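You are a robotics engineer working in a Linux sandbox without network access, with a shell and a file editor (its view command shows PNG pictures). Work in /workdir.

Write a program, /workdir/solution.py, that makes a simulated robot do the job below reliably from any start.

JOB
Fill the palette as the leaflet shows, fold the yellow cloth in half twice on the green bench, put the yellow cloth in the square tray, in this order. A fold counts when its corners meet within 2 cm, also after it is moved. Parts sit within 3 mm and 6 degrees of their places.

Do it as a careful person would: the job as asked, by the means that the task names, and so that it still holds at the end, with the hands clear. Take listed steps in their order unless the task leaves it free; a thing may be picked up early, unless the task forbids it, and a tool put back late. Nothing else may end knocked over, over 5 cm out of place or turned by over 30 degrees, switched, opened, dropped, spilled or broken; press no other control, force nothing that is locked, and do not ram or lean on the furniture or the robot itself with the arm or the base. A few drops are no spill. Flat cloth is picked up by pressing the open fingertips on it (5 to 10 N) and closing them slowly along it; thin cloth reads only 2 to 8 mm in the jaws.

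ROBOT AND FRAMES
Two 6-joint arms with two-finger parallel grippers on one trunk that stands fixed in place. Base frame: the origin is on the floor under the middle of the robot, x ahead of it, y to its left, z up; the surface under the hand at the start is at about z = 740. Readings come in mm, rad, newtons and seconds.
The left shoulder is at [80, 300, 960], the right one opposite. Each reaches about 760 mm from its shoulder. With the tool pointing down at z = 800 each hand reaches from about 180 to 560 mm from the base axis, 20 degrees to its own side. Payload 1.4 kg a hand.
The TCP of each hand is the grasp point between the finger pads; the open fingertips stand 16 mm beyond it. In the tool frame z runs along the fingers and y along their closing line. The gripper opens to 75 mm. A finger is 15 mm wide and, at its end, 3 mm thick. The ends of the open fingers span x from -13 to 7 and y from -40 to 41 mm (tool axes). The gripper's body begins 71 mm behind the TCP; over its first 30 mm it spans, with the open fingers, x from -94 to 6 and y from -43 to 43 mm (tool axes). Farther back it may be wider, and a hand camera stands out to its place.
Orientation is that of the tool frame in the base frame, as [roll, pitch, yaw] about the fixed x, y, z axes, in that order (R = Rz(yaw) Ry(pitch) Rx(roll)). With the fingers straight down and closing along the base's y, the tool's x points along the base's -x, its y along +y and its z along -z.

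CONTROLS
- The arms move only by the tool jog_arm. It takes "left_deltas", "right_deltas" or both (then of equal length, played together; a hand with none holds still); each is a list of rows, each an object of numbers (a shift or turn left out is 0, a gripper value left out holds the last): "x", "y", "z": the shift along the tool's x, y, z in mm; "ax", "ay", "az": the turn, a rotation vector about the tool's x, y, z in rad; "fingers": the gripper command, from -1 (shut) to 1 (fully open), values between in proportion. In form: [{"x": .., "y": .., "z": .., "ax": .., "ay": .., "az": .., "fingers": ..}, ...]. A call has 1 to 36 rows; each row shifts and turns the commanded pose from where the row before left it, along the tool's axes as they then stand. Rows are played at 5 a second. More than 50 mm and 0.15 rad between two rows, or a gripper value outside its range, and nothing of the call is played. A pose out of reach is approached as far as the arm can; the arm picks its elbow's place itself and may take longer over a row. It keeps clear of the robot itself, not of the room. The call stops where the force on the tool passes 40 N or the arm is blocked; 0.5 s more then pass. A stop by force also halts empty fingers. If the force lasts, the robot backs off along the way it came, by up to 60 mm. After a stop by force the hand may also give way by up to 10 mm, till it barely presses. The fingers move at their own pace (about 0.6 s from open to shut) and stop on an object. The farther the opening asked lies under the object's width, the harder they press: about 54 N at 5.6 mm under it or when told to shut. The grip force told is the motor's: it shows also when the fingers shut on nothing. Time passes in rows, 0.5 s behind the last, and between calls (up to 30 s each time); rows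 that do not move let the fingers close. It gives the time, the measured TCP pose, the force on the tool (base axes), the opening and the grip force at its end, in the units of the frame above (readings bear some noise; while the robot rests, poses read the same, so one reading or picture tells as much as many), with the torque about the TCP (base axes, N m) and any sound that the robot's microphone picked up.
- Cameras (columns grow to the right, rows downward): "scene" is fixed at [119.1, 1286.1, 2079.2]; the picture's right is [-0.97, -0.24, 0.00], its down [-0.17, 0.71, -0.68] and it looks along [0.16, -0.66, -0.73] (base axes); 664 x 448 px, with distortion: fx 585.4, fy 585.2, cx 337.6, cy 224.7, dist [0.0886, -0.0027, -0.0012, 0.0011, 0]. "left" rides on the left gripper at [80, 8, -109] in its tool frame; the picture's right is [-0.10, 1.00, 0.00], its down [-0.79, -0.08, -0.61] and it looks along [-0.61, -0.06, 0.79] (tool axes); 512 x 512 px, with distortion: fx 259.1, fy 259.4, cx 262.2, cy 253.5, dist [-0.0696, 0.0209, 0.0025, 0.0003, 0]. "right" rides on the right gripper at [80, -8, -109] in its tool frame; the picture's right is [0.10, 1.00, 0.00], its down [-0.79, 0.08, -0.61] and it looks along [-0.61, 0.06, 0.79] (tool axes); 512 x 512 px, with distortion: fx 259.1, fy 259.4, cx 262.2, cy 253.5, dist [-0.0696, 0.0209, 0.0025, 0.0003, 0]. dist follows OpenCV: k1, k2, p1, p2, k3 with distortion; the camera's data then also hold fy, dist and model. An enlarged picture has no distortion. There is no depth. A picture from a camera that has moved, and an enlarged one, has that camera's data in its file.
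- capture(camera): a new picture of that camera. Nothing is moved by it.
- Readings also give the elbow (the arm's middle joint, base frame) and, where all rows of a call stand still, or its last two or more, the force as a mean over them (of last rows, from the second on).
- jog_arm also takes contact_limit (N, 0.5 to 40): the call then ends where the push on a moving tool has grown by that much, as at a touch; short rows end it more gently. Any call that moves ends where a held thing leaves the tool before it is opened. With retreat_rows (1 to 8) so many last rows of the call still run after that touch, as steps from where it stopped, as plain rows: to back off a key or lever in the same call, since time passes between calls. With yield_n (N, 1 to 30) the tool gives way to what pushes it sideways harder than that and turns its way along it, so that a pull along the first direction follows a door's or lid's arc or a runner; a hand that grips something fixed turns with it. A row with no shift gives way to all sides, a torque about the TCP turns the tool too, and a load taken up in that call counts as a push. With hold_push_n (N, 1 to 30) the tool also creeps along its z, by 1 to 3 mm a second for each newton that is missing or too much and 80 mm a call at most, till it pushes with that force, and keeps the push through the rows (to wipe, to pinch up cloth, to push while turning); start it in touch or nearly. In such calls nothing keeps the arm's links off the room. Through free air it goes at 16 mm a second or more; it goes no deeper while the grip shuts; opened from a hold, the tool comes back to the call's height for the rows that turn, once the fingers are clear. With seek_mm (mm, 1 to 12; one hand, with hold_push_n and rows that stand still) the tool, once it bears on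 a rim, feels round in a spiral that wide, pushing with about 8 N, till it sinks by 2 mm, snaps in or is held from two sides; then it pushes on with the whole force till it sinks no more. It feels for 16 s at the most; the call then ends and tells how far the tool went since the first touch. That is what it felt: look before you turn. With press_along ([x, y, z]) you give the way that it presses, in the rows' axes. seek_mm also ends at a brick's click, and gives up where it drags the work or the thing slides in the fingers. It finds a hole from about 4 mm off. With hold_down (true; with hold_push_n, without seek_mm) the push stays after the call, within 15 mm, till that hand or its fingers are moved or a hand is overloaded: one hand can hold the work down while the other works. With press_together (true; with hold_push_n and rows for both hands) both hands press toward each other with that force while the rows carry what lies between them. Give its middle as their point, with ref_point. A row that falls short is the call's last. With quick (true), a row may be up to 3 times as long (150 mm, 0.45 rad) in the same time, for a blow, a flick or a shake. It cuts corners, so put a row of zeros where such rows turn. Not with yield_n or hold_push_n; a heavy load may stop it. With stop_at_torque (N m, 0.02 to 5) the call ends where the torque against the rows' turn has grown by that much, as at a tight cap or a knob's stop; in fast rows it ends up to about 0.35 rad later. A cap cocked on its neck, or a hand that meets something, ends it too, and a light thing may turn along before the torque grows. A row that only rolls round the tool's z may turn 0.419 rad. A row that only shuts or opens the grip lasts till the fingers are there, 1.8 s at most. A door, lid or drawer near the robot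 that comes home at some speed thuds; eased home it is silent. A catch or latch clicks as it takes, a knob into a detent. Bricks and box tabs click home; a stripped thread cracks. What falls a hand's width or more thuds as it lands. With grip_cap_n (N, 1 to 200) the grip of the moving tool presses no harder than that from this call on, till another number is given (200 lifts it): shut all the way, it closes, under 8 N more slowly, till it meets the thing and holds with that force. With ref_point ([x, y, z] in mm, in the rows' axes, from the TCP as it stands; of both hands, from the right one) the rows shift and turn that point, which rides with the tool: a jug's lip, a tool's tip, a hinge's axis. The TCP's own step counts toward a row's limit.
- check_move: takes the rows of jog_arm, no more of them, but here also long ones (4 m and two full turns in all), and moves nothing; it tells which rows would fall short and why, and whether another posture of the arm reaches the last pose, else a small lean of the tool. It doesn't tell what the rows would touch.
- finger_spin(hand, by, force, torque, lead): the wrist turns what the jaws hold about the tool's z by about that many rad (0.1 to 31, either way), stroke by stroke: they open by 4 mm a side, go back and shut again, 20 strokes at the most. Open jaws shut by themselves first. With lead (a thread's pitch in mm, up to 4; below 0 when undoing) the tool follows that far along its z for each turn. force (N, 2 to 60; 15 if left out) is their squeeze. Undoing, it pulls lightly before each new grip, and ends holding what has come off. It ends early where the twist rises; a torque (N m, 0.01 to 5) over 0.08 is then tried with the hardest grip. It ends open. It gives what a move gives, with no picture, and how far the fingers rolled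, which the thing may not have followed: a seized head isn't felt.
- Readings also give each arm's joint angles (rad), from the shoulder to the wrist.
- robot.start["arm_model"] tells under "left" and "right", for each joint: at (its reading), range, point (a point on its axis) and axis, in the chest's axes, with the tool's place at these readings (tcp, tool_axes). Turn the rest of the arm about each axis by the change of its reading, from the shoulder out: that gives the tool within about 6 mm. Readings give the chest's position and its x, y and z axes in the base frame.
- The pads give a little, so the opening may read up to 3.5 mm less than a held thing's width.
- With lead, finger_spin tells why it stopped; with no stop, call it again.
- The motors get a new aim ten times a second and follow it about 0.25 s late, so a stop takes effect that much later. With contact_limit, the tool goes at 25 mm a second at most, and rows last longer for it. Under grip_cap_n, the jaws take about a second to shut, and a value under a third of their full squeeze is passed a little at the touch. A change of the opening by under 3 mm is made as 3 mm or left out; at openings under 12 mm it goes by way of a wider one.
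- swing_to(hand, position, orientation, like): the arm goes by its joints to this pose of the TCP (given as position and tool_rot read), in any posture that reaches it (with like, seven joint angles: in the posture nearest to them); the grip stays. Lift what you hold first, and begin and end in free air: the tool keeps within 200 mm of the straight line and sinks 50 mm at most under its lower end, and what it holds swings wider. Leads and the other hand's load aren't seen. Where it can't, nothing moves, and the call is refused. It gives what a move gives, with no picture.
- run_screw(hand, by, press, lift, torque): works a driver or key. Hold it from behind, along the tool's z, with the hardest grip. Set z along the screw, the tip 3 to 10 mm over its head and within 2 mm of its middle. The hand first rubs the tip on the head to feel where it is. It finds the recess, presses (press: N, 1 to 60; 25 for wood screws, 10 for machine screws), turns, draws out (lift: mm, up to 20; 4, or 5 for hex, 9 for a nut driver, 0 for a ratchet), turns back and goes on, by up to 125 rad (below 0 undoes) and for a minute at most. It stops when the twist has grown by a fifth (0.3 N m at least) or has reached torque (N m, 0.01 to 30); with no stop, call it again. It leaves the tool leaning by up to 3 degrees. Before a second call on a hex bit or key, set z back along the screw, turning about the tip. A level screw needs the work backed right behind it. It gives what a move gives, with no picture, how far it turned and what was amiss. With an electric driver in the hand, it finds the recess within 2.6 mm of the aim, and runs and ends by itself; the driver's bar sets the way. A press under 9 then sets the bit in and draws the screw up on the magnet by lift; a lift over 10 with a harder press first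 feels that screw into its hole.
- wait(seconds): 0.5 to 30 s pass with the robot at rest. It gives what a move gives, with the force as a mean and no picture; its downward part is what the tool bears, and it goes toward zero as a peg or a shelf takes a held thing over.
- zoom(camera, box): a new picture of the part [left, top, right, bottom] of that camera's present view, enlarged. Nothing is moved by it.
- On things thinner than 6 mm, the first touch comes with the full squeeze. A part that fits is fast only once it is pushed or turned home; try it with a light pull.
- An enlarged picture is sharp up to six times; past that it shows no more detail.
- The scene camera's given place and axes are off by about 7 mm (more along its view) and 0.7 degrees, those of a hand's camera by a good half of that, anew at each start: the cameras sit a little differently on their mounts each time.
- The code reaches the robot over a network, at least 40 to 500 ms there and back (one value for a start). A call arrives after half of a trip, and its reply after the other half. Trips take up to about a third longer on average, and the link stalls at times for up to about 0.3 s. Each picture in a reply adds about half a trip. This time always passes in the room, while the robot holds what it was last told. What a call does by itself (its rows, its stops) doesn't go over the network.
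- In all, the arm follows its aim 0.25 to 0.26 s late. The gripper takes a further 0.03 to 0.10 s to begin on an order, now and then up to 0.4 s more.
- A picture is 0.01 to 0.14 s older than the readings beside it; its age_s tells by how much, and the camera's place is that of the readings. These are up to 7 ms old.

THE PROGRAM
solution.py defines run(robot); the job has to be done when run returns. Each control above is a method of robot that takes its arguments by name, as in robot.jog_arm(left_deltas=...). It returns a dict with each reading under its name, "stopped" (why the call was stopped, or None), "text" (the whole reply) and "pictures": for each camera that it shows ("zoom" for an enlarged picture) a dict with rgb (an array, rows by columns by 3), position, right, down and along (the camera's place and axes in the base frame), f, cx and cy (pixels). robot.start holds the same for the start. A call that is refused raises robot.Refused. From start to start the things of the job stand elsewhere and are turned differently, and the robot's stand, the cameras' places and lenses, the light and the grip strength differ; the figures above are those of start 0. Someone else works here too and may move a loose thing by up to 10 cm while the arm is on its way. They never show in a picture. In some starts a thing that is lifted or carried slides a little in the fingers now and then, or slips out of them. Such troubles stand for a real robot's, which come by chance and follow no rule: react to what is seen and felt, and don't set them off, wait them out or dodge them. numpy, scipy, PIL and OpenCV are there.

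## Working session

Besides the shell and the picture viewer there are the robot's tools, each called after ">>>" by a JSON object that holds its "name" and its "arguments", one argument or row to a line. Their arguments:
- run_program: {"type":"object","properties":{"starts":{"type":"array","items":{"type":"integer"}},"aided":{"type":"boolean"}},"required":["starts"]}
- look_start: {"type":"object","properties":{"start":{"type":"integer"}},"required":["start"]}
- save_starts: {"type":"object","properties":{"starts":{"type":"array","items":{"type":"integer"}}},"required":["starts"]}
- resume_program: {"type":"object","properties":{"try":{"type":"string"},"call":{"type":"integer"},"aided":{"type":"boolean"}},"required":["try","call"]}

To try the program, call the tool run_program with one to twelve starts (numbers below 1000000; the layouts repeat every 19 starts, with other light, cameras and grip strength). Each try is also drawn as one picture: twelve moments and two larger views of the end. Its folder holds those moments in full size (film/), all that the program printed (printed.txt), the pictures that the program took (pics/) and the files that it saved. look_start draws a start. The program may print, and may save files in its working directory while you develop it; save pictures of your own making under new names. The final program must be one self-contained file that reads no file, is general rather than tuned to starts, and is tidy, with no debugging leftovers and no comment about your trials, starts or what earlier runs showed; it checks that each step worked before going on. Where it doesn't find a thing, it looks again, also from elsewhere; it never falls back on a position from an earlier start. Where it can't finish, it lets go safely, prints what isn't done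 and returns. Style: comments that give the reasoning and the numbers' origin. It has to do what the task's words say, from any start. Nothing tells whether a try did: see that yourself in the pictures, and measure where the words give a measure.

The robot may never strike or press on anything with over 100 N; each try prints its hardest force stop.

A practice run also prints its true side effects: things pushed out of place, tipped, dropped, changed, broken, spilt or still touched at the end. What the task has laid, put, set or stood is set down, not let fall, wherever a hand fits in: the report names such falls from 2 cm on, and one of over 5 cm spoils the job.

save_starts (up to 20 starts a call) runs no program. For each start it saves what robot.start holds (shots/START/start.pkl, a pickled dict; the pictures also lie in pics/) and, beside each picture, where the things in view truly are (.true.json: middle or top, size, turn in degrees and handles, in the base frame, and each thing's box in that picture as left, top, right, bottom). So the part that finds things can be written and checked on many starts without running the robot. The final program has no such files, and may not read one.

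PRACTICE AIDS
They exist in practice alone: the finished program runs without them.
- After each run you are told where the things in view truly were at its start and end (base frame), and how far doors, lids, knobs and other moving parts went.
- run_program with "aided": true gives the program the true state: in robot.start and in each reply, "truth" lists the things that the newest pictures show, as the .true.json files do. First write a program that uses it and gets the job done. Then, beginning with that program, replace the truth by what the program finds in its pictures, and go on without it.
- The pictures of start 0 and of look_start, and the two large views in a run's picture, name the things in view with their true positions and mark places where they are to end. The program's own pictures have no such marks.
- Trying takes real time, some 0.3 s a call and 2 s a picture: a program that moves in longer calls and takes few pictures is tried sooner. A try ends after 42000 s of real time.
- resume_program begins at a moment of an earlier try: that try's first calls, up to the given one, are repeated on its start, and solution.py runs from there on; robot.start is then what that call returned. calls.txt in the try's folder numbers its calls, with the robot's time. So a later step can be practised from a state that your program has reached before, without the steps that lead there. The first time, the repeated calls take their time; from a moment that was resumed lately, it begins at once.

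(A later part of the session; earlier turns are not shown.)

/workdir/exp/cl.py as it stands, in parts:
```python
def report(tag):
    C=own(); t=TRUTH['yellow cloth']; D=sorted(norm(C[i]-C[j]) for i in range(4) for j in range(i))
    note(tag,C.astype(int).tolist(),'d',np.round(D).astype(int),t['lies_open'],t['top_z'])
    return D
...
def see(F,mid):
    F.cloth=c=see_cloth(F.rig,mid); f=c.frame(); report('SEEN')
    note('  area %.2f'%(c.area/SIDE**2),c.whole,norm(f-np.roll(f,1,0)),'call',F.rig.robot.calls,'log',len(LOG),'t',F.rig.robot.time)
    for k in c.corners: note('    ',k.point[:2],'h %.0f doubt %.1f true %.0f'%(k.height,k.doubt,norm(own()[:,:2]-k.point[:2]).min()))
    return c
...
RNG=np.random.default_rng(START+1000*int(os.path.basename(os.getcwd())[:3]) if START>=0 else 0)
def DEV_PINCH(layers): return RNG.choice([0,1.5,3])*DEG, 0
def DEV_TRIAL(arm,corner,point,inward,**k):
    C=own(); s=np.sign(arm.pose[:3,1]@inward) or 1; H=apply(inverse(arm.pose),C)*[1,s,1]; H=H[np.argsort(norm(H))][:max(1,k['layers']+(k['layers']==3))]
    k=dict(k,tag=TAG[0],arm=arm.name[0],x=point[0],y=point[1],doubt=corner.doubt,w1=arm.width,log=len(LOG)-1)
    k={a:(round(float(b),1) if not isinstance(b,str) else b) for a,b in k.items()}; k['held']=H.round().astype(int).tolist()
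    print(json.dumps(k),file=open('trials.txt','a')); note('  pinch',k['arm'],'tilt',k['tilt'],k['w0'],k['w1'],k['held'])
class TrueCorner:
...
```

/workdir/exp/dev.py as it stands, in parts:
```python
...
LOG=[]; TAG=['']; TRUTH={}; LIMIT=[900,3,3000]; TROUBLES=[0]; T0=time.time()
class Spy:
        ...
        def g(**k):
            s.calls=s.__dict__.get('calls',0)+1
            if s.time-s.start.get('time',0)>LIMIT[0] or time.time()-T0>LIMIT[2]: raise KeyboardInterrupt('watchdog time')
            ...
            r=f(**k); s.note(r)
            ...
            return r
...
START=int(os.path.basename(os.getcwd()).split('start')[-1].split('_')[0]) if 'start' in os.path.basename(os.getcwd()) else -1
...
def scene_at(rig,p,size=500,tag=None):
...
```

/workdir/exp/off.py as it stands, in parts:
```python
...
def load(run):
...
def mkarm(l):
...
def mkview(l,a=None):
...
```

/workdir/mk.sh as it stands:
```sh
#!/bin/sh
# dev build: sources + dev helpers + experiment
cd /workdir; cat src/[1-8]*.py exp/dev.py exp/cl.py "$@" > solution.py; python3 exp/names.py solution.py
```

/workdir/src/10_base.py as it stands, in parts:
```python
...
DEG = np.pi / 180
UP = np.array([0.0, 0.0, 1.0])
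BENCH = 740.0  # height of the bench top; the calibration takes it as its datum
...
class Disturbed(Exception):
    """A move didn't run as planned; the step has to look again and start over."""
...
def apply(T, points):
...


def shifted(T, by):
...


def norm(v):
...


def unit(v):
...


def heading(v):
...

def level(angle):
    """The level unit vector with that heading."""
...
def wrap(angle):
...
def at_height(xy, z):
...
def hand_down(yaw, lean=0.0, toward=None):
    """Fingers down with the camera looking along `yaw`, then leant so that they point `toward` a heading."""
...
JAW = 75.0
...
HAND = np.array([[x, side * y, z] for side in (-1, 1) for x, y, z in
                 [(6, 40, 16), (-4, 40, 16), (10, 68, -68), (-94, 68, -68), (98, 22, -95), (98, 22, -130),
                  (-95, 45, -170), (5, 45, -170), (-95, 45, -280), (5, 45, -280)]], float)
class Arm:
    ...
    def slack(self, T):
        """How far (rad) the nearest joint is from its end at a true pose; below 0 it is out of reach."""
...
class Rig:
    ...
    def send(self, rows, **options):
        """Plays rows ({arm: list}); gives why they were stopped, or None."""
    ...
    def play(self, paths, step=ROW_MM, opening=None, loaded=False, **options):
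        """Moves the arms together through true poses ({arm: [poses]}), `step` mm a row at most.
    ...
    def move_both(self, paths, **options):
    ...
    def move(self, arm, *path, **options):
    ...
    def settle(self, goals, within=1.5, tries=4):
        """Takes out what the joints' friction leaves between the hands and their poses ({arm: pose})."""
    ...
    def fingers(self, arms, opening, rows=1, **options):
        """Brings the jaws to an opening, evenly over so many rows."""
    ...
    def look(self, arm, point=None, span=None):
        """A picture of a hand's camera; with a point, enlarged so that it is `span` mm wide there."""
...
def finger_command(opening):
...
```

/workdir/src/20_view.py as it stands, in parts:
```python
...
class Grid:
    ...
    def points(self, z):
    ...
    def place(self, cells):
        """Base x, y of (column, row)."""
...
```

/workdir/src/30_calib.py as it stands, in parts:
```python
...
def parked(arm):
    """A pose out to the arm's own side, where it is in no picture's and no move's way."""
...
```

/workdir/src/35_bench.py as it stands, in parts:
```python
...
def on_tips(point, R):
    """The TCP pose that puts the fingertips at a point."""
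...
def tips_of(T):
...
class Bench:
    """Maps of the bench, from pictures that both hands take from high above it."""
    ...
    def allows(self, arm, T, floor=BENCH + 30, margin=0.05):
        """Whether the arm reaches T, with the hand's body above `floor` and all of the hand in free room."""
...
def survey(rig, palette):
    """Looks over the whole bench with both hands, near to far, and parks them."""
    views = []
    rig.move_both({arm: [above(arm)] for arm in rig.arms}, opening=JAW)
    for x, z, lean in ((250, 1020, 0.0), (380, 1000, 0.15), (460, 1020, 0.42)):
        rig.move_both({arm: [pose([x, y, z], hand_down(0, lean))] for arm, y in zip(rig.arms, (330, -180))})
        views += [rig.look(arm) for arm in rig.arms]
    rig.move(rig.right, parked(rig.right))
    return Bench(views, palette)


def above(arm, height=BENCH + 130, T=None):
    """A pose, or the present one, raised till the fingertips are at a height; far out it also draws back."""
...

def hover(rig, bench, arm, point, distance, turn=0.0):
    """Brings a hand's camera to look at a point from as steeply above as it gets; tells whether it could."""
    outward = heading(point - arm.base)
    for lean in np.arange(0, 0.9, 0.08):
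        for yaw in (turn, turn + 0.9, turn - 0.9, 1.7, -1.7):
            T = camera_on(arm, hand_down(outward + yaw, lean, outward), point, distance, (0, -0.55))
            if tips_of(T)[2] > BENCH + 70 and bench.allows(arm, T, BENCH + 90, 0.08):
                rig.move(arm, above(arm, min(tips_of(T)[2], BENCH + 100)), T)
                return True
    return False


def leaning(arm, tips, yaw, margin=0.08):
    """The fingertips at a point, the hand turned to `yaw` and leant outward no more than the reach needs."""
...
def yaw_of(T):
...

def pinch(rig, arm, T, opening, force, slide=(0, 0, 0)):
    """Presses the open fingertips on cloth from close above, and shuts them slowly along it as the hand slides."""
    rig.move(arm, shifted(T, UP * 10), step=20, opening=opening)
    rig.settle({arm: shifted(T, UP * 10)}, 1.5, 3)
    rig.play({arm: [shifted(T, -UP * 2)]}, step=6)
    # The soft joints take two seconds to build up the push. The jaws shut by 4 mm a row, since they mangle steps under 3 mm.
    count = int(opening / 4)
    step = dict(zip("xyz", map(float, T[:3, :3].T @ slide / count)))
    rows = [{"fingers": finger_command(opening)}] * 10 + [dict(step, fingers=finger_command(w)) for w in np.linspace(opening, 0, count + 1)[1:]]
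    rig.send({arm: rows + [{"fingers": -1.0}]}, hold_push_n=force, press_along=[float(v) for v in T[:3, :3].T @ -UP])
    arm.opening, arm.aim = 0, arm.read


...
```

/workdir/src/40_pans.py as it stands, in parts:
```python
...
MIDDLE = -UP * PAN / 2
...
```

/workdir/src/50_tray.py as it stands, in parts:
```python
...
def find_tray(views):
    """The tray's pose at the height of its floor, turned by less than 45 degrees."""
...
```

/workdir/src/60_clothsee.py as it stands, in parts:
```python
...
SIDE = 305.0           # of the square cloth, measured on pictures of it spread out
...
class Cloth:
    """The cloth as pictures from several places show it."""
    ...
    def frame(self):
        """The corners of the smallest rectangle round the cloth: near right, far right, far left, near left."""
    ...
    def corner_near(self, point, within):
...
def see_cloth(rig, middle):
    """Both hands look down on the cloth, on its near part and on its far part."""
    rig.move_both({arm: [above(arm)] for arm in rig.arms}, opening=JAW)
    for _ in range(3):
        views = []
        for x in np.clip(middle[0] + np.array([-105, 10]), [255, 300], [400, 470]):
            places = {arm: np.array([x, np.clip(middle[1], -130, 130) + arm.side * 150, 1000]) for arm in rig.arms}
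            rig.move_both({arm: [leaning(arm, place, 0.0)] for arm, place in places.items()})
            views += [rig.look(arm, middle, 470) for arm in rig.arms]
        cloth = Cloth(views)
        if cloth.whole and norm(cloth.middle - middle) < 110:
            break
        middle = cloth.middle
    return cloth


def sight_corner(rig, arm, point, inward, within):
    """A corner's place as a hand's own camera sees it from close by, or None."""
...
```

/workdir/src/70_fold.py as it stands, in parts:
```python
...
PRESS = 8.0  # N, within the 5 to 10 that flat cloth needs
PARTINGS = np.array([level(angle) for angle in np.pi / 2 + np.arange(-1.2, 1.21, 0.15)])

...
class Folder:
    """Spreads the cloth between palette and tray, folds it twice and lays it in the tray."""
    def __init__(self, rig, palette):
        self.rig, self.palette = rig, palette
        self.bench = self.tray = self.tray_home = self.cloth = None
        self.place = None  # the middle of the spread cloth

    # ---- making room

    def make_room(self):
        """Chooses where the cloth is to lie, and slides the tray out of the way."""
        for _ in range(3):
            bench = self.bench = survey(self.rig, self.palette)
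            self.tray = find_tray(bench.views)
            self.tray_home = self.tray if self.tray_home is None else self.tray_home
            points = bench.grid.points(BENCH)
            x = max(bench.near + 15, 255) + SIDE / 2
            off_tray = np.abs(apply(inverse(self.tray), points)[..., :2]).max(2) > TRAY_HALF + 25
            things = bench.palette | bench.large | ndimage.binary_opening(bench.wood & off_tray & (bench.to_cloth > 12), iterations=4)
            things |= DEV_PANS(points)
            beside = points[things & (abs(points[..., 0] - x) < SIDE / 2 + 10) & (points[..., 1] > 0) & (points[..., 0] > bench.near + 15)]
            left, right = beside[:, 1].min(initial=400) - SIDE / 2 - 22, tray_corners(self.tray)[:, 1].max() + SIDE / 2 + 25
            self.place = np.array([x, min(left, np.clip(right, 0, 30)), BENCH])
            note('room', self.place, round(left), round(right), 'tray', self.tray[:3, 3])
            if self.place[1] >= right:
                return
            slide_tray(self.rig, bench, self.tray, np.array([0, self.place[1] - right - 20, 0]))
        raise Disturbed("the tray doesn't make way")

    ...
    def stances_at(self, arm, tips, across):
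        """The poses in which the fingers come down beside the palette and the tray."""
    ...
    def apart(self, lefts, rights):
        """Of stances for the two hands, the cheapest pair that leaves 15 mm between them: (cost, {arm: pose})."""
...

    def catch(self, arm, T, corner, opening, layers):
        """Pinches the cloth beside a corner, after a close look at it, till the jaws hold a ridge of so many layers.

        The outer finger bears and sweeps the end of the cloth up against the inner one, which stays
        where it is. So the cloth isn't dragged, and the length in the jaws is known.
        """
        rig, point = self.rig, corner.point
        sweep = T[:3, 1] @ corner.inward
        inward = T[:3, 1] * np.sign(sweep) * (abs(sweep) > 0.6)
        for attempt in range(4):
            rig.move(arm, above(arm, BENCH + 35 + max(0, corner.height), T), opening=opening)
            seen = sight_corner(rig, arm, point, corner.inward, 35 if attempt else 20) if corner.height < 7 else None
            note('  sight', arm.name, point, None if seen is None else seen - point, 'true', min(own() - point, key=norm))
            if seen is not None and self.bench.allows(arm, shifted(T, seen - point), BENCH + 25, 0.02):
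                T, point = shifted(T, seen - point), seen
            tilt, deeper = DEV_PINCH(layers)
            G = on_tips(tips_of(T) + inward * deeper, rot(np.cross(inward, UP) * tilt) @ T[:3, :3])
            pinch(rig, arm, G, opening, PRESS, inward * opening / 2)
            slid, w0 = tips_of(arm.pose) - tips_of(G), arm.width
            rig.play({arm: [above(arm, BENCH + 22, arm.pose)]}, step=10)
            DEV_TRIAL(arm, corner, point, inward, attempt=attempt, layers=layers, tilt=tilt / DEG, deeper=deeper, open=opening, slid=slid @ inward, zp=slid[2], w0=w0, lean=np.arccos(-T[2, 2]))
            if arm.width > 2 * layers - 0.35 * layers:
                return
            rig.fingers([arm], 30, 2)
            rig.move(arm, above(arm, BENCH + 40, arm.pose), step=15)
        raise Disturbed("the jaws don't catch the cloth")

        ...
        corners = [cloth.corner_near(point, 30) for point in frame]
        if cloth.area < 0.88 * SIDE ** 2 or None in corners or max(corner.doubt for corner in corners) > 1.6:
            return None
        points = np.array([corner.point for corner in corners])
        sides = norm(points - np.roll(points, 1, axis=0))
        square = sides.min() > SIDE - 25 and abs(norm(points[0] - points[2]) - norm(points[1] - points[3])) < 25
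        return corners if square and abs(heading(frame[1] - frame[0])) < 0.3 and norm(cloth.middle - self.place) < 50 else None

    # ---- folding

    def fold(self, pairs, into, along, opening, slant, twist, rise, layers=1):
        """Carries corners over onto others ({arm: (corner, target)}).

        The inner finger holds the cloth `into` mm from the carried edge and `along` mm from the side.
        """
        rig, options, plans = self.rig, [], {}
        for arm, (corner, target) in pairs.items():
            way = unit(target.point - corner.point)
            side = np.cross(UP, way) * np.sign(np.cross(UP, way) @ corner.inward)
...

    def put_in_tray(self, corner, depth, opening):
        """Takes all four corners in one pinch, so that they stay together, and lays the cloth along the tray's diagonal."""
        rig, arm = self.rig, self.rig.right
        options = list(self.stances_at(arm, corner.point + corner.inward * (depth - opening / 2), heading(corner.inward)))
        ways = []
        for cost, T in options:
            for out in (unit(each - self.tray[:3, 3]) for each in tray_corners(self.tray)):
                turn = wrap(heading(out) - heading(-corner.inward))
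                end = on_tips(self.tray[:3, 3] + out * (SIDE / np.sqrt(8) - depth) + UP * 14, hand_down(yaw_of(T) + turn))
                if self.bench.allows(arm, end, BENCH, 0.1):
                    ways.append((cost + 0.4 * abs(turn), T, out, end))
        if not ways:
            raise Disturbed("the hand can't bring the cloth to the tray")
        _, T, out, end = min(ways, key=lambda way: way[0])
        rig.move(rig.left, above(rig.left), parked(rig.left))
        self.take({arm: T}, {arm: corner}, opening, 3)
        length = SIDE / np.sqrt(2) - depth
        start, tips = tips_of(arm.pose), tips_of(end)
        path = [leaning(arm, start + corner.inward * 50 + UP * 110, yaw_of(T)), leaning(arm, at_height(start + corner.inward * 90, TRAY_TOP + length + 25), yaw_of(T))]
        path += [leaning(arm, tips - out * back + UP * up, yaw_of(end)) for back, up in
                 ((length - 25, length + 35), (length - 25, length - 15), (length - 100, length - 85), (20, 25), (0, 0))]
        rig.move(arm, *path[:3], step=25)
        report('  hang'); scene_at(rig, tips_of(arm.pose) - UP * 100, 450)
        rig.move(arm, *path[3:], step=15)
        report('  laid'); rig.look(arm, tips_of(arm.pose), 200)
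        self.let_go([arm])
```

```bash
cd /workdir
python3 - <<'E'
p='src/35_bench.py'; s=open(p).read()
s=s.replace('''def pinch(rig, arm, T, opening, force, slide=(0, 0, 0)):
    """Presses the open fingertips on cloth from close above, and shuts them slowly along it as the hand slides."""''','''def pinch(rig, arm, T, opening, force):
    """Presses the open fingertips on cloth from close above, and shuts them slowly along it."""''')
a=s.index("    count = int(opening / 4)"); b=s.index("    arm.opening, arm.aim = 0, arm.read")
s=s[:a]+'''    rows = [{"fingers": finger_command(w)} for w in [opening] * 9 + [*np.linspace(opening, 0, int(opening / 4) + 1), 0]]
    rig.send({arm: rows}, hold_push_n=force, press_along=[float(v) for v in T[:3, :3].T @ -UP])
'''+s[b:]
s=s.replace('''def hover(rig''','''def draw_back(rig):
    """Raises both hands, and takes those that are near the middle out toward their own sides."""
    rig.move_both({arm: [above(arm, BENCH + 100)] for arm in rig.arms})
    rig.move_both({arm: [above(arm, BENCH + 130, shifted(arm.goal, [0, arm.side * max(0, 200 - arm.side * arm.goal[1, 3]), 0]))] for arm in rig.arms})


def hover(rig''')
open(p,'w').write(s)
p='src/60_clothsee.py'; s=open(p).read()
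s=s.replace("    rig.move_both({arm: [above(arm)] for arm in rig.arms}, opening=JAW)\n","    draw_back(rig)\n")
s=s.replace("rig.move_both({arm: [leaning(arm, place, 0.0)] for arm, place in places.items()})","rig.move_both({arm: [leaning(arm, place, 0.0)] for arm, place in places.items()}, opening=JAW)")
open(p,'w').write(s)

p='src/70_fold.py'; s=open(p).read()
s=s.replace("x = max(bench.near + 15, 255) + SIDE / 2","x = max(bench.near + 25, 270) + SIDE / 2")
a=s.index('    def catch(self'); b=s.index('    # ---- folding')
s=s[:a]+'''    def catch(self, arm, T, corner, layers):
        """Pinches the cloth beside a corner, after a close look at it, till the jaws hold a ridge of so many layers.

        Gives how far the inner finger came down from the cloth's end.
        """
        rig, point = self.rig, corner.point
        inward = T[:3, 1] * np.sign(T[:3, 1] @ corner.inward)
        for attempt in range(4):
            outer, opening, force = DEV_PINCH(layers, corner)
            rig.move(arm, above(arm, BENCH + 35 + max(0, corner.height), T), opening=opening)
            seen = sight_corner(rig, arm, point, corner.inward, 35 if attempt else 28) if corner.height < 7 else None
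            note('  sight', arm.name, point, None if seen is None else seen - point, 'true', min(own() - point, key=norm))
            if seen is not None and self.bench.allows(arm, shifted(T, seen - point), BENCH + 25, 0.03):
                T, point = shifted(T, seen - point), seen
            G = shifted(T, inward * (outer + opening / 2 - MIDDLE))
            G = G if arm.slack(shifted(G, UP * 10)) > 0.01 else T
            before = own()
            pinch(rig, arm, G, opening, force)
            slid, w0 = tips_of(arm.pose) - tips_of(G), arm.width
            rig.play({arm: [above(arm, BENCH + 22, arm.pose)]}, step=10)
            DEV_TRIAL(arm, corner, point, inward, attempt=attempt, layers=layers, outer=outer, open=opening, force=force, slid=slid @ inward, zp=slid[2], w0=w0, lean=np.arccos(-T[2, 2]))
            if arm.width > 1.5 * layers:
                return outer + opening
            rig.fingers([arm], 30, 2)
            rig.move(arm, above(arm, BENCH + 40, arm.pose), step=15)
        raise Disturbed("the jaws don't catch the cloth")

    def take(self, grips, corners, layers=1):
        """Pinches the cloth at poses ({arm: pose}) beside corners ({arm: Corner}); gives the depths of the pinches."""
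        wide = {arm: above(arm, BENCH + 110, shifted(T, [0, arm.side * 60, 0])) for arm, T in grips.items()}
        self.rig.move_both({arm: [above(arm), wide[arm], above(arm, BENCH + 70, T)] for arm, T in grips.items()}, opening=40)
        return {arm: self.catch(arm, grips[arm], corners[arm], layers) for arm in sorted(grips, key=lambda arm: corners[arm].doubt)}

    def let_go(self, arms):
        self.rig.fingers(arms, 30, 3)
        self.rig.move_both({arm: [above(arm, tips_of(arm.pose)[2] + 45, arm.pose)] for arm in arms}, step=20)

    def put_down(self):
        """After a mishap: lowers what the hands still hold onto the middle of the bench, and lets go of it."""
        rig = self.rig
        holding = [arm for arm in rig.arms if arm.opening == 0 and arm.width > 0.3]
        if any(tips_of(arm.pose)[2] > BENCH + 60 for arm in holding):
            half = np.clip(norm(tips_of(rig.left.pose) - tips_of(rig.right.pose)) / 2, 70, 120)
            self.carry((self.place[0] - 60, half, BENCH + 230), (self.place[0] + 100, half, BENCH + 30))
        self.let_go(rig.arms)

    # ---- spreading

    def ways_to(self, arm, corner, turns=(0, 0.4, -0.4, 0.8, -0.8)):
        return [(cost + 0.9 * abs(turn), T) for turn in turns
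                for cost, T in self.stances_at(arm, corner.point + corner.inward * MIDDLE, heading(corner.inward) + turn)]

    def grips_for(self, left, right, ways):
        """The cheapest stances at two corners. Each hand has to face the other's corner, or the edge between them twists."""
        sides = []
        for arm, own, other in ((self.rig.left, left, right), (self.rig.right, right, left)):
            facing = [level(yaw_of(T)) @ unit(other.point - own.point) for _, T in ways[arm, own]]
            sides.append([(cost + np.interp(face, [-0.4, 0.3], [2, 0]), T) for (cost, T), face in zip(ways[arm, own], facing)])
        return self.apart(*sides)

    def best_pair(self, cloth):
        """The two tips that most likely are neighbouring corners: their stances, and the tips; or None."""
        corners = sorted(cloth.corners, key=lambda corner: corner.doubt)[:7]
        ways = {(arm, corner): self.ways_to(arm, corner) for corner in corners for arm in self.rig.arms}
        best = (np.inf, None)
        for left, right in ((a, b) for a in corners for b in corners if norm(a.point - b.point) > 110):
            cost, grips = self.grips_for(left, right, ways)
            line = right.point - left.point
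            # Neighbours are at most a side apart, and have most of the cloth on one side of their line.
            share = np.mean((cloth.points - left.point) @ np.cross(UP, line) > 0)
            cost = 0.6 * cost + 7 * min(share, 1 - share) + 4 * (norm(line) > SIDE + 20) + 0.8 * abs(wrap(heading(line) + np.pi / 2))
            for corner in (left, right):
                cost += np.interp(corner.doubt, [0.5, 2, 8], [0, 1.3, 2.2]) - norm(corner.point - cloth.middle) / 100
                # What has just been held, or wouldn't be caught, is left alone unless it lies well.
                cost += sum(0.8 * (norm(corner.point - point) < 45) for point in self.tried) * np.clip(corner.doubt - 0.5, 0.5, 1)
            if cost < best[0]:
                best = (cost, (grips, dict(zip(self.rig.arms, (left, right)))))
        return best[1]

    def near_pair(self, cloth):
        """Stances at two flat neighbouring corners whose edge faces the robot, and these corners; or None."""
        flat = [corner for corner in cloth.corners if corner.doubt < 1.4 and corner.height < 7]
        for left, right in ((a, b) for a in flat for b in flat if SIDE - 45 < norm(a.point - b.point) < SIDE + 20):
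            along = heading(right.point - left.point)
            askew = [wrap(heading(left.inward) - along - np.pi / 4), wrap(heading(right.inward) - along - 3 * np.pi / 4)]
            if abs(wrap(along + np.pi / 2)) < 0.7 and np.abs(askew).max() < 0.45:
                ways = {(arm, corner): self.ways_to(arm, corner, (0, 0.3, -0.3)) for arm, corner in zip(self.rig.arms, (left, right))}
                cost, grips = self.grips_for(left, right, ways)
                if cost < 3:
                    return grips, dict(zip(self.rig.arms, (left, right)))
        return None

    def held_at(self, x, half, z, yaw=None):
        """Both hands' poses with the cloth's edge between them, their fingers pointing toward each other."""
        poses = {}
        for arm in self.rig.arms:
            tips = np.array([x, self.place[1] + arm.side * half, z])
            leans = np.arange(np.interp(z - BENCH, [20, 250], [0.15, HANG[1]]), 1.4, 0.05)
            options = (on_tips(tips, hand_down(-arm.side * turn, lean)) for lean in leans for turn in ([yaw] if yaw else [HANG[0], 0.8]))
            poses[arm] = next((T for T in options if arm.slack(T) > 0.06 and (arm.side * (apply(T, HAND)[:, 1] - self.place[1])).min() > 18), None)
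        if any(T is None for T in poses.values()):
            raise Disturbed("the cloth's place is out of reach")
        return poses

    def carry(self, *stations, step=25):
        stations = [self.held_at(*station) for station in stations]
        self.rig.move_both({arm: [poses[arm] for poses in stations] for arm in self.rig.arms}, step=step, loaded=True)
        return norm(tips_of(self.rig.left.pose) - tips_of(self.rig.right.pose)) / 2

    def hang(self):
        """Lifts the cloth clear of the bench and draws it taut between the hands; gives half their distance."""
        ends = [tips_of(arm.pose) for arm in self.rig.arms]
        half, x = np.clip(norm(ends[0] - ends[1]) / 2 - 10, 60, 110), self.place[0] - SIDE / 2 + 40
        self.rig.move_both({arm: [above(arm, BENCH + 80, arm.pose)] for arm in self.rig.arms}, step=25)
        reached = self.carry((np.clip(np.mean(ends, axis=0)[0], x, 420), half, BENCH + 190), (x, half, HIGH), step=32)
        # The joints give about 1.5 mm a newton, so a hand that stays 8 mm behind pulls with some 5 N.
        while half - reached < 8 and half < 160:
            half += 12
            reached = self.carry((x, half, HIGH))
            note('   stretch', half, round(reached, 1))
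        report('  hang'); scene_at(self.rig, np.array([x, self.place[1], BENCH + 170]), 520)
        return reached

    def lay_out(self, half):
        """Lays the hanging cloth down away from the robot, so that its free corners come to lie flat on the near side."""
        near, half = self.place[0] - SIDE / 2, min(half, 135)
        end = near + SIDE - 25
        self.carry((near - 25, half + 1, HIGH), (near - 10, half + 1, HIGH - 25), (near + 115, half + 1, HIGH - 150),
                   (end - 35, half, BENCH + 50), (end, half - 2, BENCH + 22))
        self.tried = [tips_of(arm.pose) + [15, arm.side * 15, -22] for arm in self.rig.arms]
        self.let_go(self.rig.arms)

    def lay_folded(self, half, depths):
        """Lays the lower half of the hanging cloth away from the robot, and the upper half back onto it."""
        rig, near = self.rig, self.place[0] - SIDE / 2
        self.carry((near - 25, half + 1, HIGH), (near - 10, half + 1, HIGH - 25), (near + 115, half + 1, HIGH - 150),
                   (near + 195, half + 1, BENCH + 100, 1.5), (near + 155, half, BENCH + 108, 1.8), (near + 105, half, BENCH + 85, 2.1),
                   (near + 65, half - 1, BENCH + 45, 2.3), step=22)
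        report('  back')
        targets = {}
        for arm in rig.arms:
            guess = np.array([near, self.place[1] + arm.side * SIDE / 2, BENCH])
            seen = sight_corner(rig, arm, guess, unit([1, -arm.side, 0]), 55)
            true = min(own(), key=lambda p: norm(p - guess) + 5 * abs(p[2] - BENCH))
            note('  target', arm.name, None if seen is None else seen - guess, 'true', true - guess, 'log', len(LOG) - 1)
            targets[arm] = seen if seen is not None and norm(seen - true) < 12 else at_height(true, BENCH)
        along = heading(targets[rig.left] - targets[rig.right]) - np.pi / 2
        goals = {arm: on_tips(targets[arm] + level(along - arm.side * np.pi / 4) * (depths[arm] - 3) + UP * DROP, hand_down(along - arm.side * 2.3, 0.15)) for arm in rig.arms}
        rig.move_both({arm: [T] for arm, T in goals.items()}, step=12)
        rig.settle(goals, 2, 2)
        report('  over'); note('   tips', [tips_of(arm.pose) for arm in goals], list(depths.values())); [rig.look(arm, targets[arm], 130) for arm in goals]
        self.let_go(rig.arms)
        report('  released'); note('   log', len(LOG)); [rig.look(arm, targets[arm], 130) for arm in goals]

    def nudge(self, arm, point, by, force):
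        """Presses the shut fingertips on the top layer and slides it."""
        rig = self.rig
        T = leaning(arm, point, yaw_of(arm.pose))
        rig.move(arm, shifted(T, UP * 30), shifted(T, UP * 12), step=20, opening=0)
        rig.settle({arm: shifted(T, UP * 12)}, 1.5, 2)
        rig.play({arm: [T]}, step=6)
        down = [float(v) for v in T[:3, :3].T @ -UP]
        rig.send({arm: [{"fingers": -1.0}] * 6}, hold_push_n=force, press_along=down)
        start = tips_of(arm.pose)
        for _ in range(3):
            left = at_height(by - tips_of(arm.pose) + start, 0)
            if norm(left) > 2:
                count = int(norm(left) / 3) + 1
                rig.send({arm: [dict(zip("xyz", map(float, T[:3, :3].T @ left / count)))] * count}, hold_push_n=force, press_along=down)
        moved = tips_of(arm.pose) - start
        arm.aim = arm.read
        rig.move(arm, shifted(arm.pose, UP * 50), step=20)
        return moved

'''+s[b:]
s=s.replace("PARTINGS = np","MIDDLE = 22.0  # from a corner to the middle of a pinch\nHIGH = BENCH + SIDE + 5  # where the hands hold a hanging cloth\nHANG = [0.8, 0.45]\nDROP = 18\nPARTINGS = np")
s=s.replace("        self.place = None  # the middle of the spread cloth\n","        self.place = None  # the middle of the spread cloth\n        self.tried = []\n")
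a=s.index('    def fold(self'); b=s.index('    def put_in_tray')
s=s[:a]+'''    def fold_over(self, corner, target, along, slant, twist, rise):
        """Carries the left corners over onto the right ones."""
        rig, arm = self.rig, self.rig.left
        way = unit(target.point - corner.point)
        side = np.cross(UP, way)
        across = way * np.cos(slant) + side * np.sin(slant)
        turn = twist * wrap(heading(way) - heading(across))
        options = [(cost, T) for cost, T in self.stances_at(arm, corner.point + across * MIDDLE + side * along, heading(across))
                   if abs(wrap(yaw_of(T) + turn - heading(target.point - arm.base))) < 1.85 and abs(yaw_of(T)) < 1.3]
        if not options:
            raise Disturbed("the hand can't get at the cloth's corners")
        T = min(options, key=lambda each: each[0])[1]
        depth = self.take({arm: T}, {arm: corner}, 2)[arm] - 3
        offset = -way * depth * np.cos(slant) + side * (along + depth * np.sin(slant))
        start, end = at_height(tips_of(arm.pose), BENCH + 12), target.point + offset + UP * 12
        rig.move(arm, *[leaning(arm, start + (end - start) * (1 - np.cos(np.pi * u)) / 2 + UP * rise * norm(end - start) * np.sin(np.pi * u), yaw_of(T) + turn * u / 0.8)
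                        for u in np.linspace(0.2, 0.8, 7)], step=22)
        seen = sight_corner(rig, arm, target.point, target.inward, 40)
        true = min(own() - target.point, key=lambda d: norm(d) + 5 * abs(d[2]))
        note('  target', None if seen is None else seen - target.point, 'true', true, 'log', len(LOG) - 1); scene_at(rig, target.point + [70, 70, 0], 400)
        goal = leaning(arm, end + (at_height(true, 0) if seen is None else seen - target.point) + UP * 2, yaw_of(T) + turn)
        rig.move(arm, goal, step=12)
        rig.settle({arm: goal}, 2, 2)
        report('  over'); note('   tips', tips_of(arm.pose), depth); rig.look(arm, tips_of(arm.pose), 130)
        # The finger behind the corner stays; the other gives way, and the corner unrolls after it.
        out = goal[:3, 1] * np.sign(goal[:3, 1] @ way)
        for opening in (16, 34):
            rig.move(arm, shifted(goal, out * opening / 2), opening=opening)
        report('  opened'); rig.look(arm, tips_of(arm.pose), 130)
        rig.move(arm, shifted(goal, out * 45), above(arm, BENCH + 60, shifted(goal, out * 45)), above(arm, BENCH + 60, goal), step=12)
        report('  released'); rig.look(arm, target.point, 130)

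'''+s[b:]
s=s.replace("def put_in_tray(self, corner, depth, opening):","def put_in_tray(self, corner, depth):").replace("corner.point + corner.inward * (depth - opening / 2)","corner.point + corner.inward * MIDDLE").replace("self.take({arm: T}, {arm: corner}, opening, 3)","self.take({arm: T}, {arm: corner}, 4)")
s=s.replace("(SIDE / np.sqrt(8) - depth) + UP * 14","(SIDE / np.sqrt(8) - depth) + UP * 20")
open(p,'w').write(s)
p='exp/cl.py'; s=open(p).read()
s=s.replace("def DEV_PINCH(layers): return RNG.choice([0,1.5,3])*DEG, 0","""def DEV_PINCH(layers,corner):
    o,w=[[(-6,42),(8,32),(8,44)],[(-10,46),(8,40)],None,[(-12,62),(8,50)]][layers-1][RNG.integers(3 if layers==1 else 2)]
    return o,w,float(RNG.choice([5,9]))""")
s=s.replace("[:max(1,k['layers']+(k['layers']==3))]","[:k['layers']]").replace("note('  pinch',k['arm'],'tilt',k['tilt'],","note('  pinch',k['arm'],k['outer'],k['open'],k['force'],'w',")
open(p,'w').write(s)
E
cat > exp/e13.py <<'E'
ORDER=[0,2,3,9,13,16,17,14,19,21]
def pairs():
    C=own(); best=min(([(0,3),(1,2)],[(0,1),(2,3)]),key=lambda P:sum(norm(C[i]-C[j]) for i,j in P))
    return sorted(best,key=lambda p:-C[p[0]][1])
def main(rig,pal):
    LIMIT[:]=[480,4,2700]; F=Folder(rig,pal); TAG[0]='room'; F.make_room(); L,R=rig.arms; n=ORDER.index(START); v=n%4
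    HANG[:]=[[0.8,0.45],[1.25,0.65]][n%2]
    mid=F.bench.grid.points(BENCH)[F.bench.cloth].mean(0); done=False
    for k in range(5):
        TAG[0]=f'spread{k}'; see(F,mid); mid=F.place; c={}
        try:
            near=F.near_pair(F.cloth); g,c=near or F.best_pair(F.cloth); note('PAIR',bool(near),[x.point[:2] for x in c.values()],[round(yaw_of(T)/DEG) for T in g.values()])
            depths=F.take(g,c); held=[norm(own()-tips_of(a.pose)).argmin() for a in rig.arms]; half=F.hang(); note('  half',half,'expected',(SIDE-sum(depths.values())*.707)/2)
            if near and half>100: TAG[0]='fold1'; F.lay_folded(half,depths); done=True; break
            F.lay_out(half)
        except Disturbed as e: note('TROUBLE',e); F.tried+=[x.point for x in c.values()]; F.put_down()
    print('rounds',k,done)
    if not done: return
    TAG[0]='nudge'
    for a,top in zip(rig.arms,held):
        for k in range(2):
            C=own(); bot=min(set(range(4))-set(held),key=lambda i:norm(C[i]-C[top])); err=at_height(C[bot]-C[top],0)
            if norm(err)>60 or (k and norm(err)<6): break
            f=float(RNG.choice([2,5])); moved=F.nudge(a,at_height(C[top],BENCH)+unit([1,-a.side,0])*25,err,f); D=own()
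            note('NUDGE',a.name,f,'err',err[:2],'hand',moved[:2],'top',D[top]-C[top],'bottom',D[bot]-C[bot],'log',len(LOG)); rig.look(a,C[bot],130)
    c=see(F,F.place-[75,0,0]); D=report('FOLD1'); print('fold1',np.round(D[:2]))
    if D[1]>30: return
    f=c.frame(); a,b=[c.corner_near(p,35) or TrueCorner(p,c.middle) for p in (f[3],f[0])]; TAG[0]='fold2'; rig.move(R,parked(R)); q=np.pi/4
    F.fold_over(a,b,*[(0,q,2),(25,0,0),(0,q,1),(55,0,0)][(n//2+n)%4],0.42)
    c=see(F,F.place-[75,75,0]); D=report('FOLD2'); print('fold2',np.round(D[-1]))
    if D[-1]>45: return
    p=c.frame()[0]; TAG[0]='tray'; F.put_in_tray(c.corner_near(p,35) or TrueCorner(p,c.middle),48)
    rig.move(R,above(R)); hover(rig,F.bench,R,F.tray[:3,3],330); rig.look(R,F.tray[:3,3],300); print('tray',np.round(report('TRAY')[-1]))
E
./mk.sh exp/e13.py
cat > exp/t2.py <<'E'
exec(open('/workdir/exp/off.py').read())
import re
note=lambda *a:None
class FR: pass
for s in (0,2,3,9,13,16,17,14,19):
    L,S=load(f'021_start{s}'); txt=open(f'/workdir/runs/021_start{s}/notes.txt').read()
    ns=list(map(int,re.findall(r' log (\d+) t',txt))); cal=pickle.load(open(f'/workdir/cal/{s}.pkl','rb'))
    A={l['cam']:mkarm(l) for l in L[:2]}; rig=FR(); rig.left,rig.right=A['left'],A['right']; rig.arms=(rig.left,rig.right)
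    F=Folder(rig,cal['pal']); F.bench=Bench([mkview(l,A[l['cam']]) for l in L[ns[0]-10:ns[0]-4]],cal['pal']); F.tray=find_tray(F.bench.views); F.place=np.array([422,0,740.])
    for n in ns:
        t=time.time(); c=Cloth([mkview(l,A[l['cam']]) for l in L[n-4:n]]); oc=np.array(L[n-1]['truth']['yellow cloth']['own_corners'])
        near=F.near_pair(c); g,k=near or F.best_pair(c)
        print(s,n,'NEAR' if near else '',[(int(norm(oc-x.point).argmin()),int(norm(oc-x.point).min()),round(x.doubt,1)) for x in k.values()],[round(yaw_of(T)/DEG) for T in g.values()],round(time.time()-t,1))
for HANG[:] in ([0.8,0.45],[1.25,0.65]):
  for y in (-80,0,30):
    F.place[1]=y
    for st in [(310,60,HIGH),(310,160,HIGH),(245,125,HIGH),(245,70,HIGH),(420,110,930),(550,125,762),(550,65,762),(465,125,840,1.5),(425,125,848,1.8),(375,125,825,2.1),(335,124,785,2.3)]:
        try: P=F.held_at(*st); print([(round(yaw_of(T),1),round(np.arccos(-T[2,2]),2)) for T in P.values()][0],end='')
        except Disturbed: print(' FAIL',st,end='')
    print()
E
python3 exp/t2.py 2>&1 | sed 's/np.float64//g'
```

```text
names ok
0 16  [(3, 1, (0.7)), (2, 5, (0.8))] [-17, 36] 1.6
0 23 NEAR [(0, 2, (0.8)), (1, 5, (0.3))] [-143, 115] 0.7
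2 16  [(3, 3, (0.2)), (0, 37, (0.9))] [-117, 59] 1.5
2 22 NEAR [(2, 2, (0.0)), (1, 3, (1.2))] [-145, 146] 0.7
2 31  [(2, 4, (0.3)), (1, 5, (2.8))] [-138, 143] 1.4
3 16  [(0, 35, (0.8)), (1, 48, (1.3))] [10, 58] 0.8
3 22  [(2, 4, (0.2)), (1, 3, (0.3))] [-80, 119] 0.9
3 29 NEAR [(3, 2, (0.2)), (0, 1, (0.1))] [-131, 151] 0.4
3 36  [(2, 2, (0.4)), (1, 33, (1.4))] [-139, 138] 0.7
3 44  [(2, 5, (2.0)), (1, 61, (4.1))] [-1, 76] 0.9
3 50  [(2, 13, (4.9)), (1, 36, (1.1))] [-40, 125] 1.1
9 16  [(3, 5, (0.7)), (2, 3, (0.5))] [-28, 61] 1.5
9 23  [(0, 5, (0.3)), (1, 56, (2.1))] [-123, 139] 1.1
9 31  [(0, 19, (3.7)), (1, 35, (3.0))] [-37, 62] 0.9
9 38  [(3, 25, (2.9)), (2, 61, (2.4))] [-103, 58] 0.5
9 42  [(3, 25, (2.5)), (2, 61, (2.4))] [-103, 58] 0.5
9 47 NEAR [(0, 1, (0.3)), (1, 33, (1.4))] [-126, 149] 0.4
13 16  [(0, 5, (5.3)), (1, 40, (1.7))] [-93, 121] 1.2
13 22  [(3, 32, (2.2)), (2, 5, (0.2))] [-25, 79] 0.9
13 31  [(3, 34, (1.6)), (2, 3, (0.1))] [-87, 75] 0.7
13 36  [(3, 26, (1.7)), (2, 5, (0.0))] [-83, 76] 0.7
13 42 NEAR [(0, 2, (0.7)), (1, 2, (0.8))] [-132, 141] 0.6
16 16  [(0, 30, (0.8)), (1, 50, (2.2))] [-130, 46] 1.3
16 21 NEAR [(3, 4, (0.4)), (2, 1, (0.1))] [-135, 133] 0.6
16 31  [(0, 14, (0.9)), (1, 2, (0.0))] [-144, 140] 0.9
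16 37 NEAR [(3, 1, (0.2)), (2, 1, (0.5))] [-138, 147] 0.5
17 16  [(0, 36, (0.5)), (1, 43, (1.4))] [19, 55] 1.8
17 22  [(0, 52, (0.7)), (2, 3, (0.1))] [-57, 84] 1.3
17 28  [(3, 86, (2.5)), (2, 17, (1.6))] [-54, 54] 1.5
17 33  [(3, 95, (2.0)), (2, 26, (0.9))] [-53, 48] 1.0
17 38  [(3, 82, (4.7)), (2, 22, (2.1))] [-49, 40] 1.4
17 45  [(0, 95, (2.5)), (1, 4, (0.2))] [-146, 117] 1.0
14 16  [(3, 5, (0.3)), (0, 18, (2.1))] [19, 84] 1.2
19 16  [(3, 2, (0.5)), (2, 4, (0.5))] [-17, 37] 1.9
19 23 NEAR [(0, 1, (1.2)), (1, 4, (0.3))] [-141, 132] 0.7
((-0.8), (0.95))((-0.8), (0.45))((-0.8), (0.45))((-0.8), (0.8))((-0.8), (0.37))((-0.8), (0.3))((-0.8), (0.85))((-1.5), (0.25))((-1.8), (0.26))((-2.1), (0.23))((-2.3), (0.18))
((-0.8), (0.95))((-0.8), (0.45))((-0.8), (0.45))((-0.8), (0.8))((-0.8), (0.37))((-0.8), (0.15))((-0.8), (0.85))((-1.5), (0.25))((-1.8), (0.26))((-2.1), (0.23))((-2.3), (0.18))
((-0.8), (0.95))((-0.8), (0.45))((-0.8), (0.45))((-0.8), (0.8))((-0.8), (0.37))((-0.8), (0.15))((-0.8), (0.85))((-1.5), (0.25))((-1.8), (0.26))((-2.1), (0.23))((-2.3), (0.18))
((-1.2), (0.7))((-1.2), (0.65))((-1.2), (0.65))((-1.2), (0.65))((-1.2), (0.52))((-0.8), (0.25))((-1.2), (0.65))((-1.5), (0.32))((-1.8), (0.34))((-2.1), (0.29))((-2.3), (0.2))
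((-1.2), (0.7))((-1.2), (0.65))((-1.2), (0.65))((-1.2), (0.65))((-1.2), (0.52))((-1.2), (0.15))((-1.2), (0.65))((-1.5), (0.32))((-1.8), (0.34))((-2.1), (0.29))((-2.3), (0.2))
((-1.2), (0.7))((-1.2), (0.65))((-1.2), (0.65))((-1.2), (0.65))((-1.2), (0.52))((-1.2), (0.15))((-1.2), (0.65))((-1.5), (0.32))((-1.8), (0.34))((-2.1), (0.29))((-2.3), (0.2))
```

```bash
cd /workdir; ls; wc -l src/*.py solution.py
```

```text
__pycache__
cal
exp
mk.sh
pics
runs
shots
solution.py
src
start0
v
   329 src/10_base.py
   163 src/20_view.py
   244 src/30_calib.py
   182 src/35_bench.py
   225 src/40_pans.py
   315 src/45_fill.py
    50 src/50_tray.py
   133 src/60_clothsee.py
   305 src/70_fold.py
  2085 solution.py
  4031 total
```

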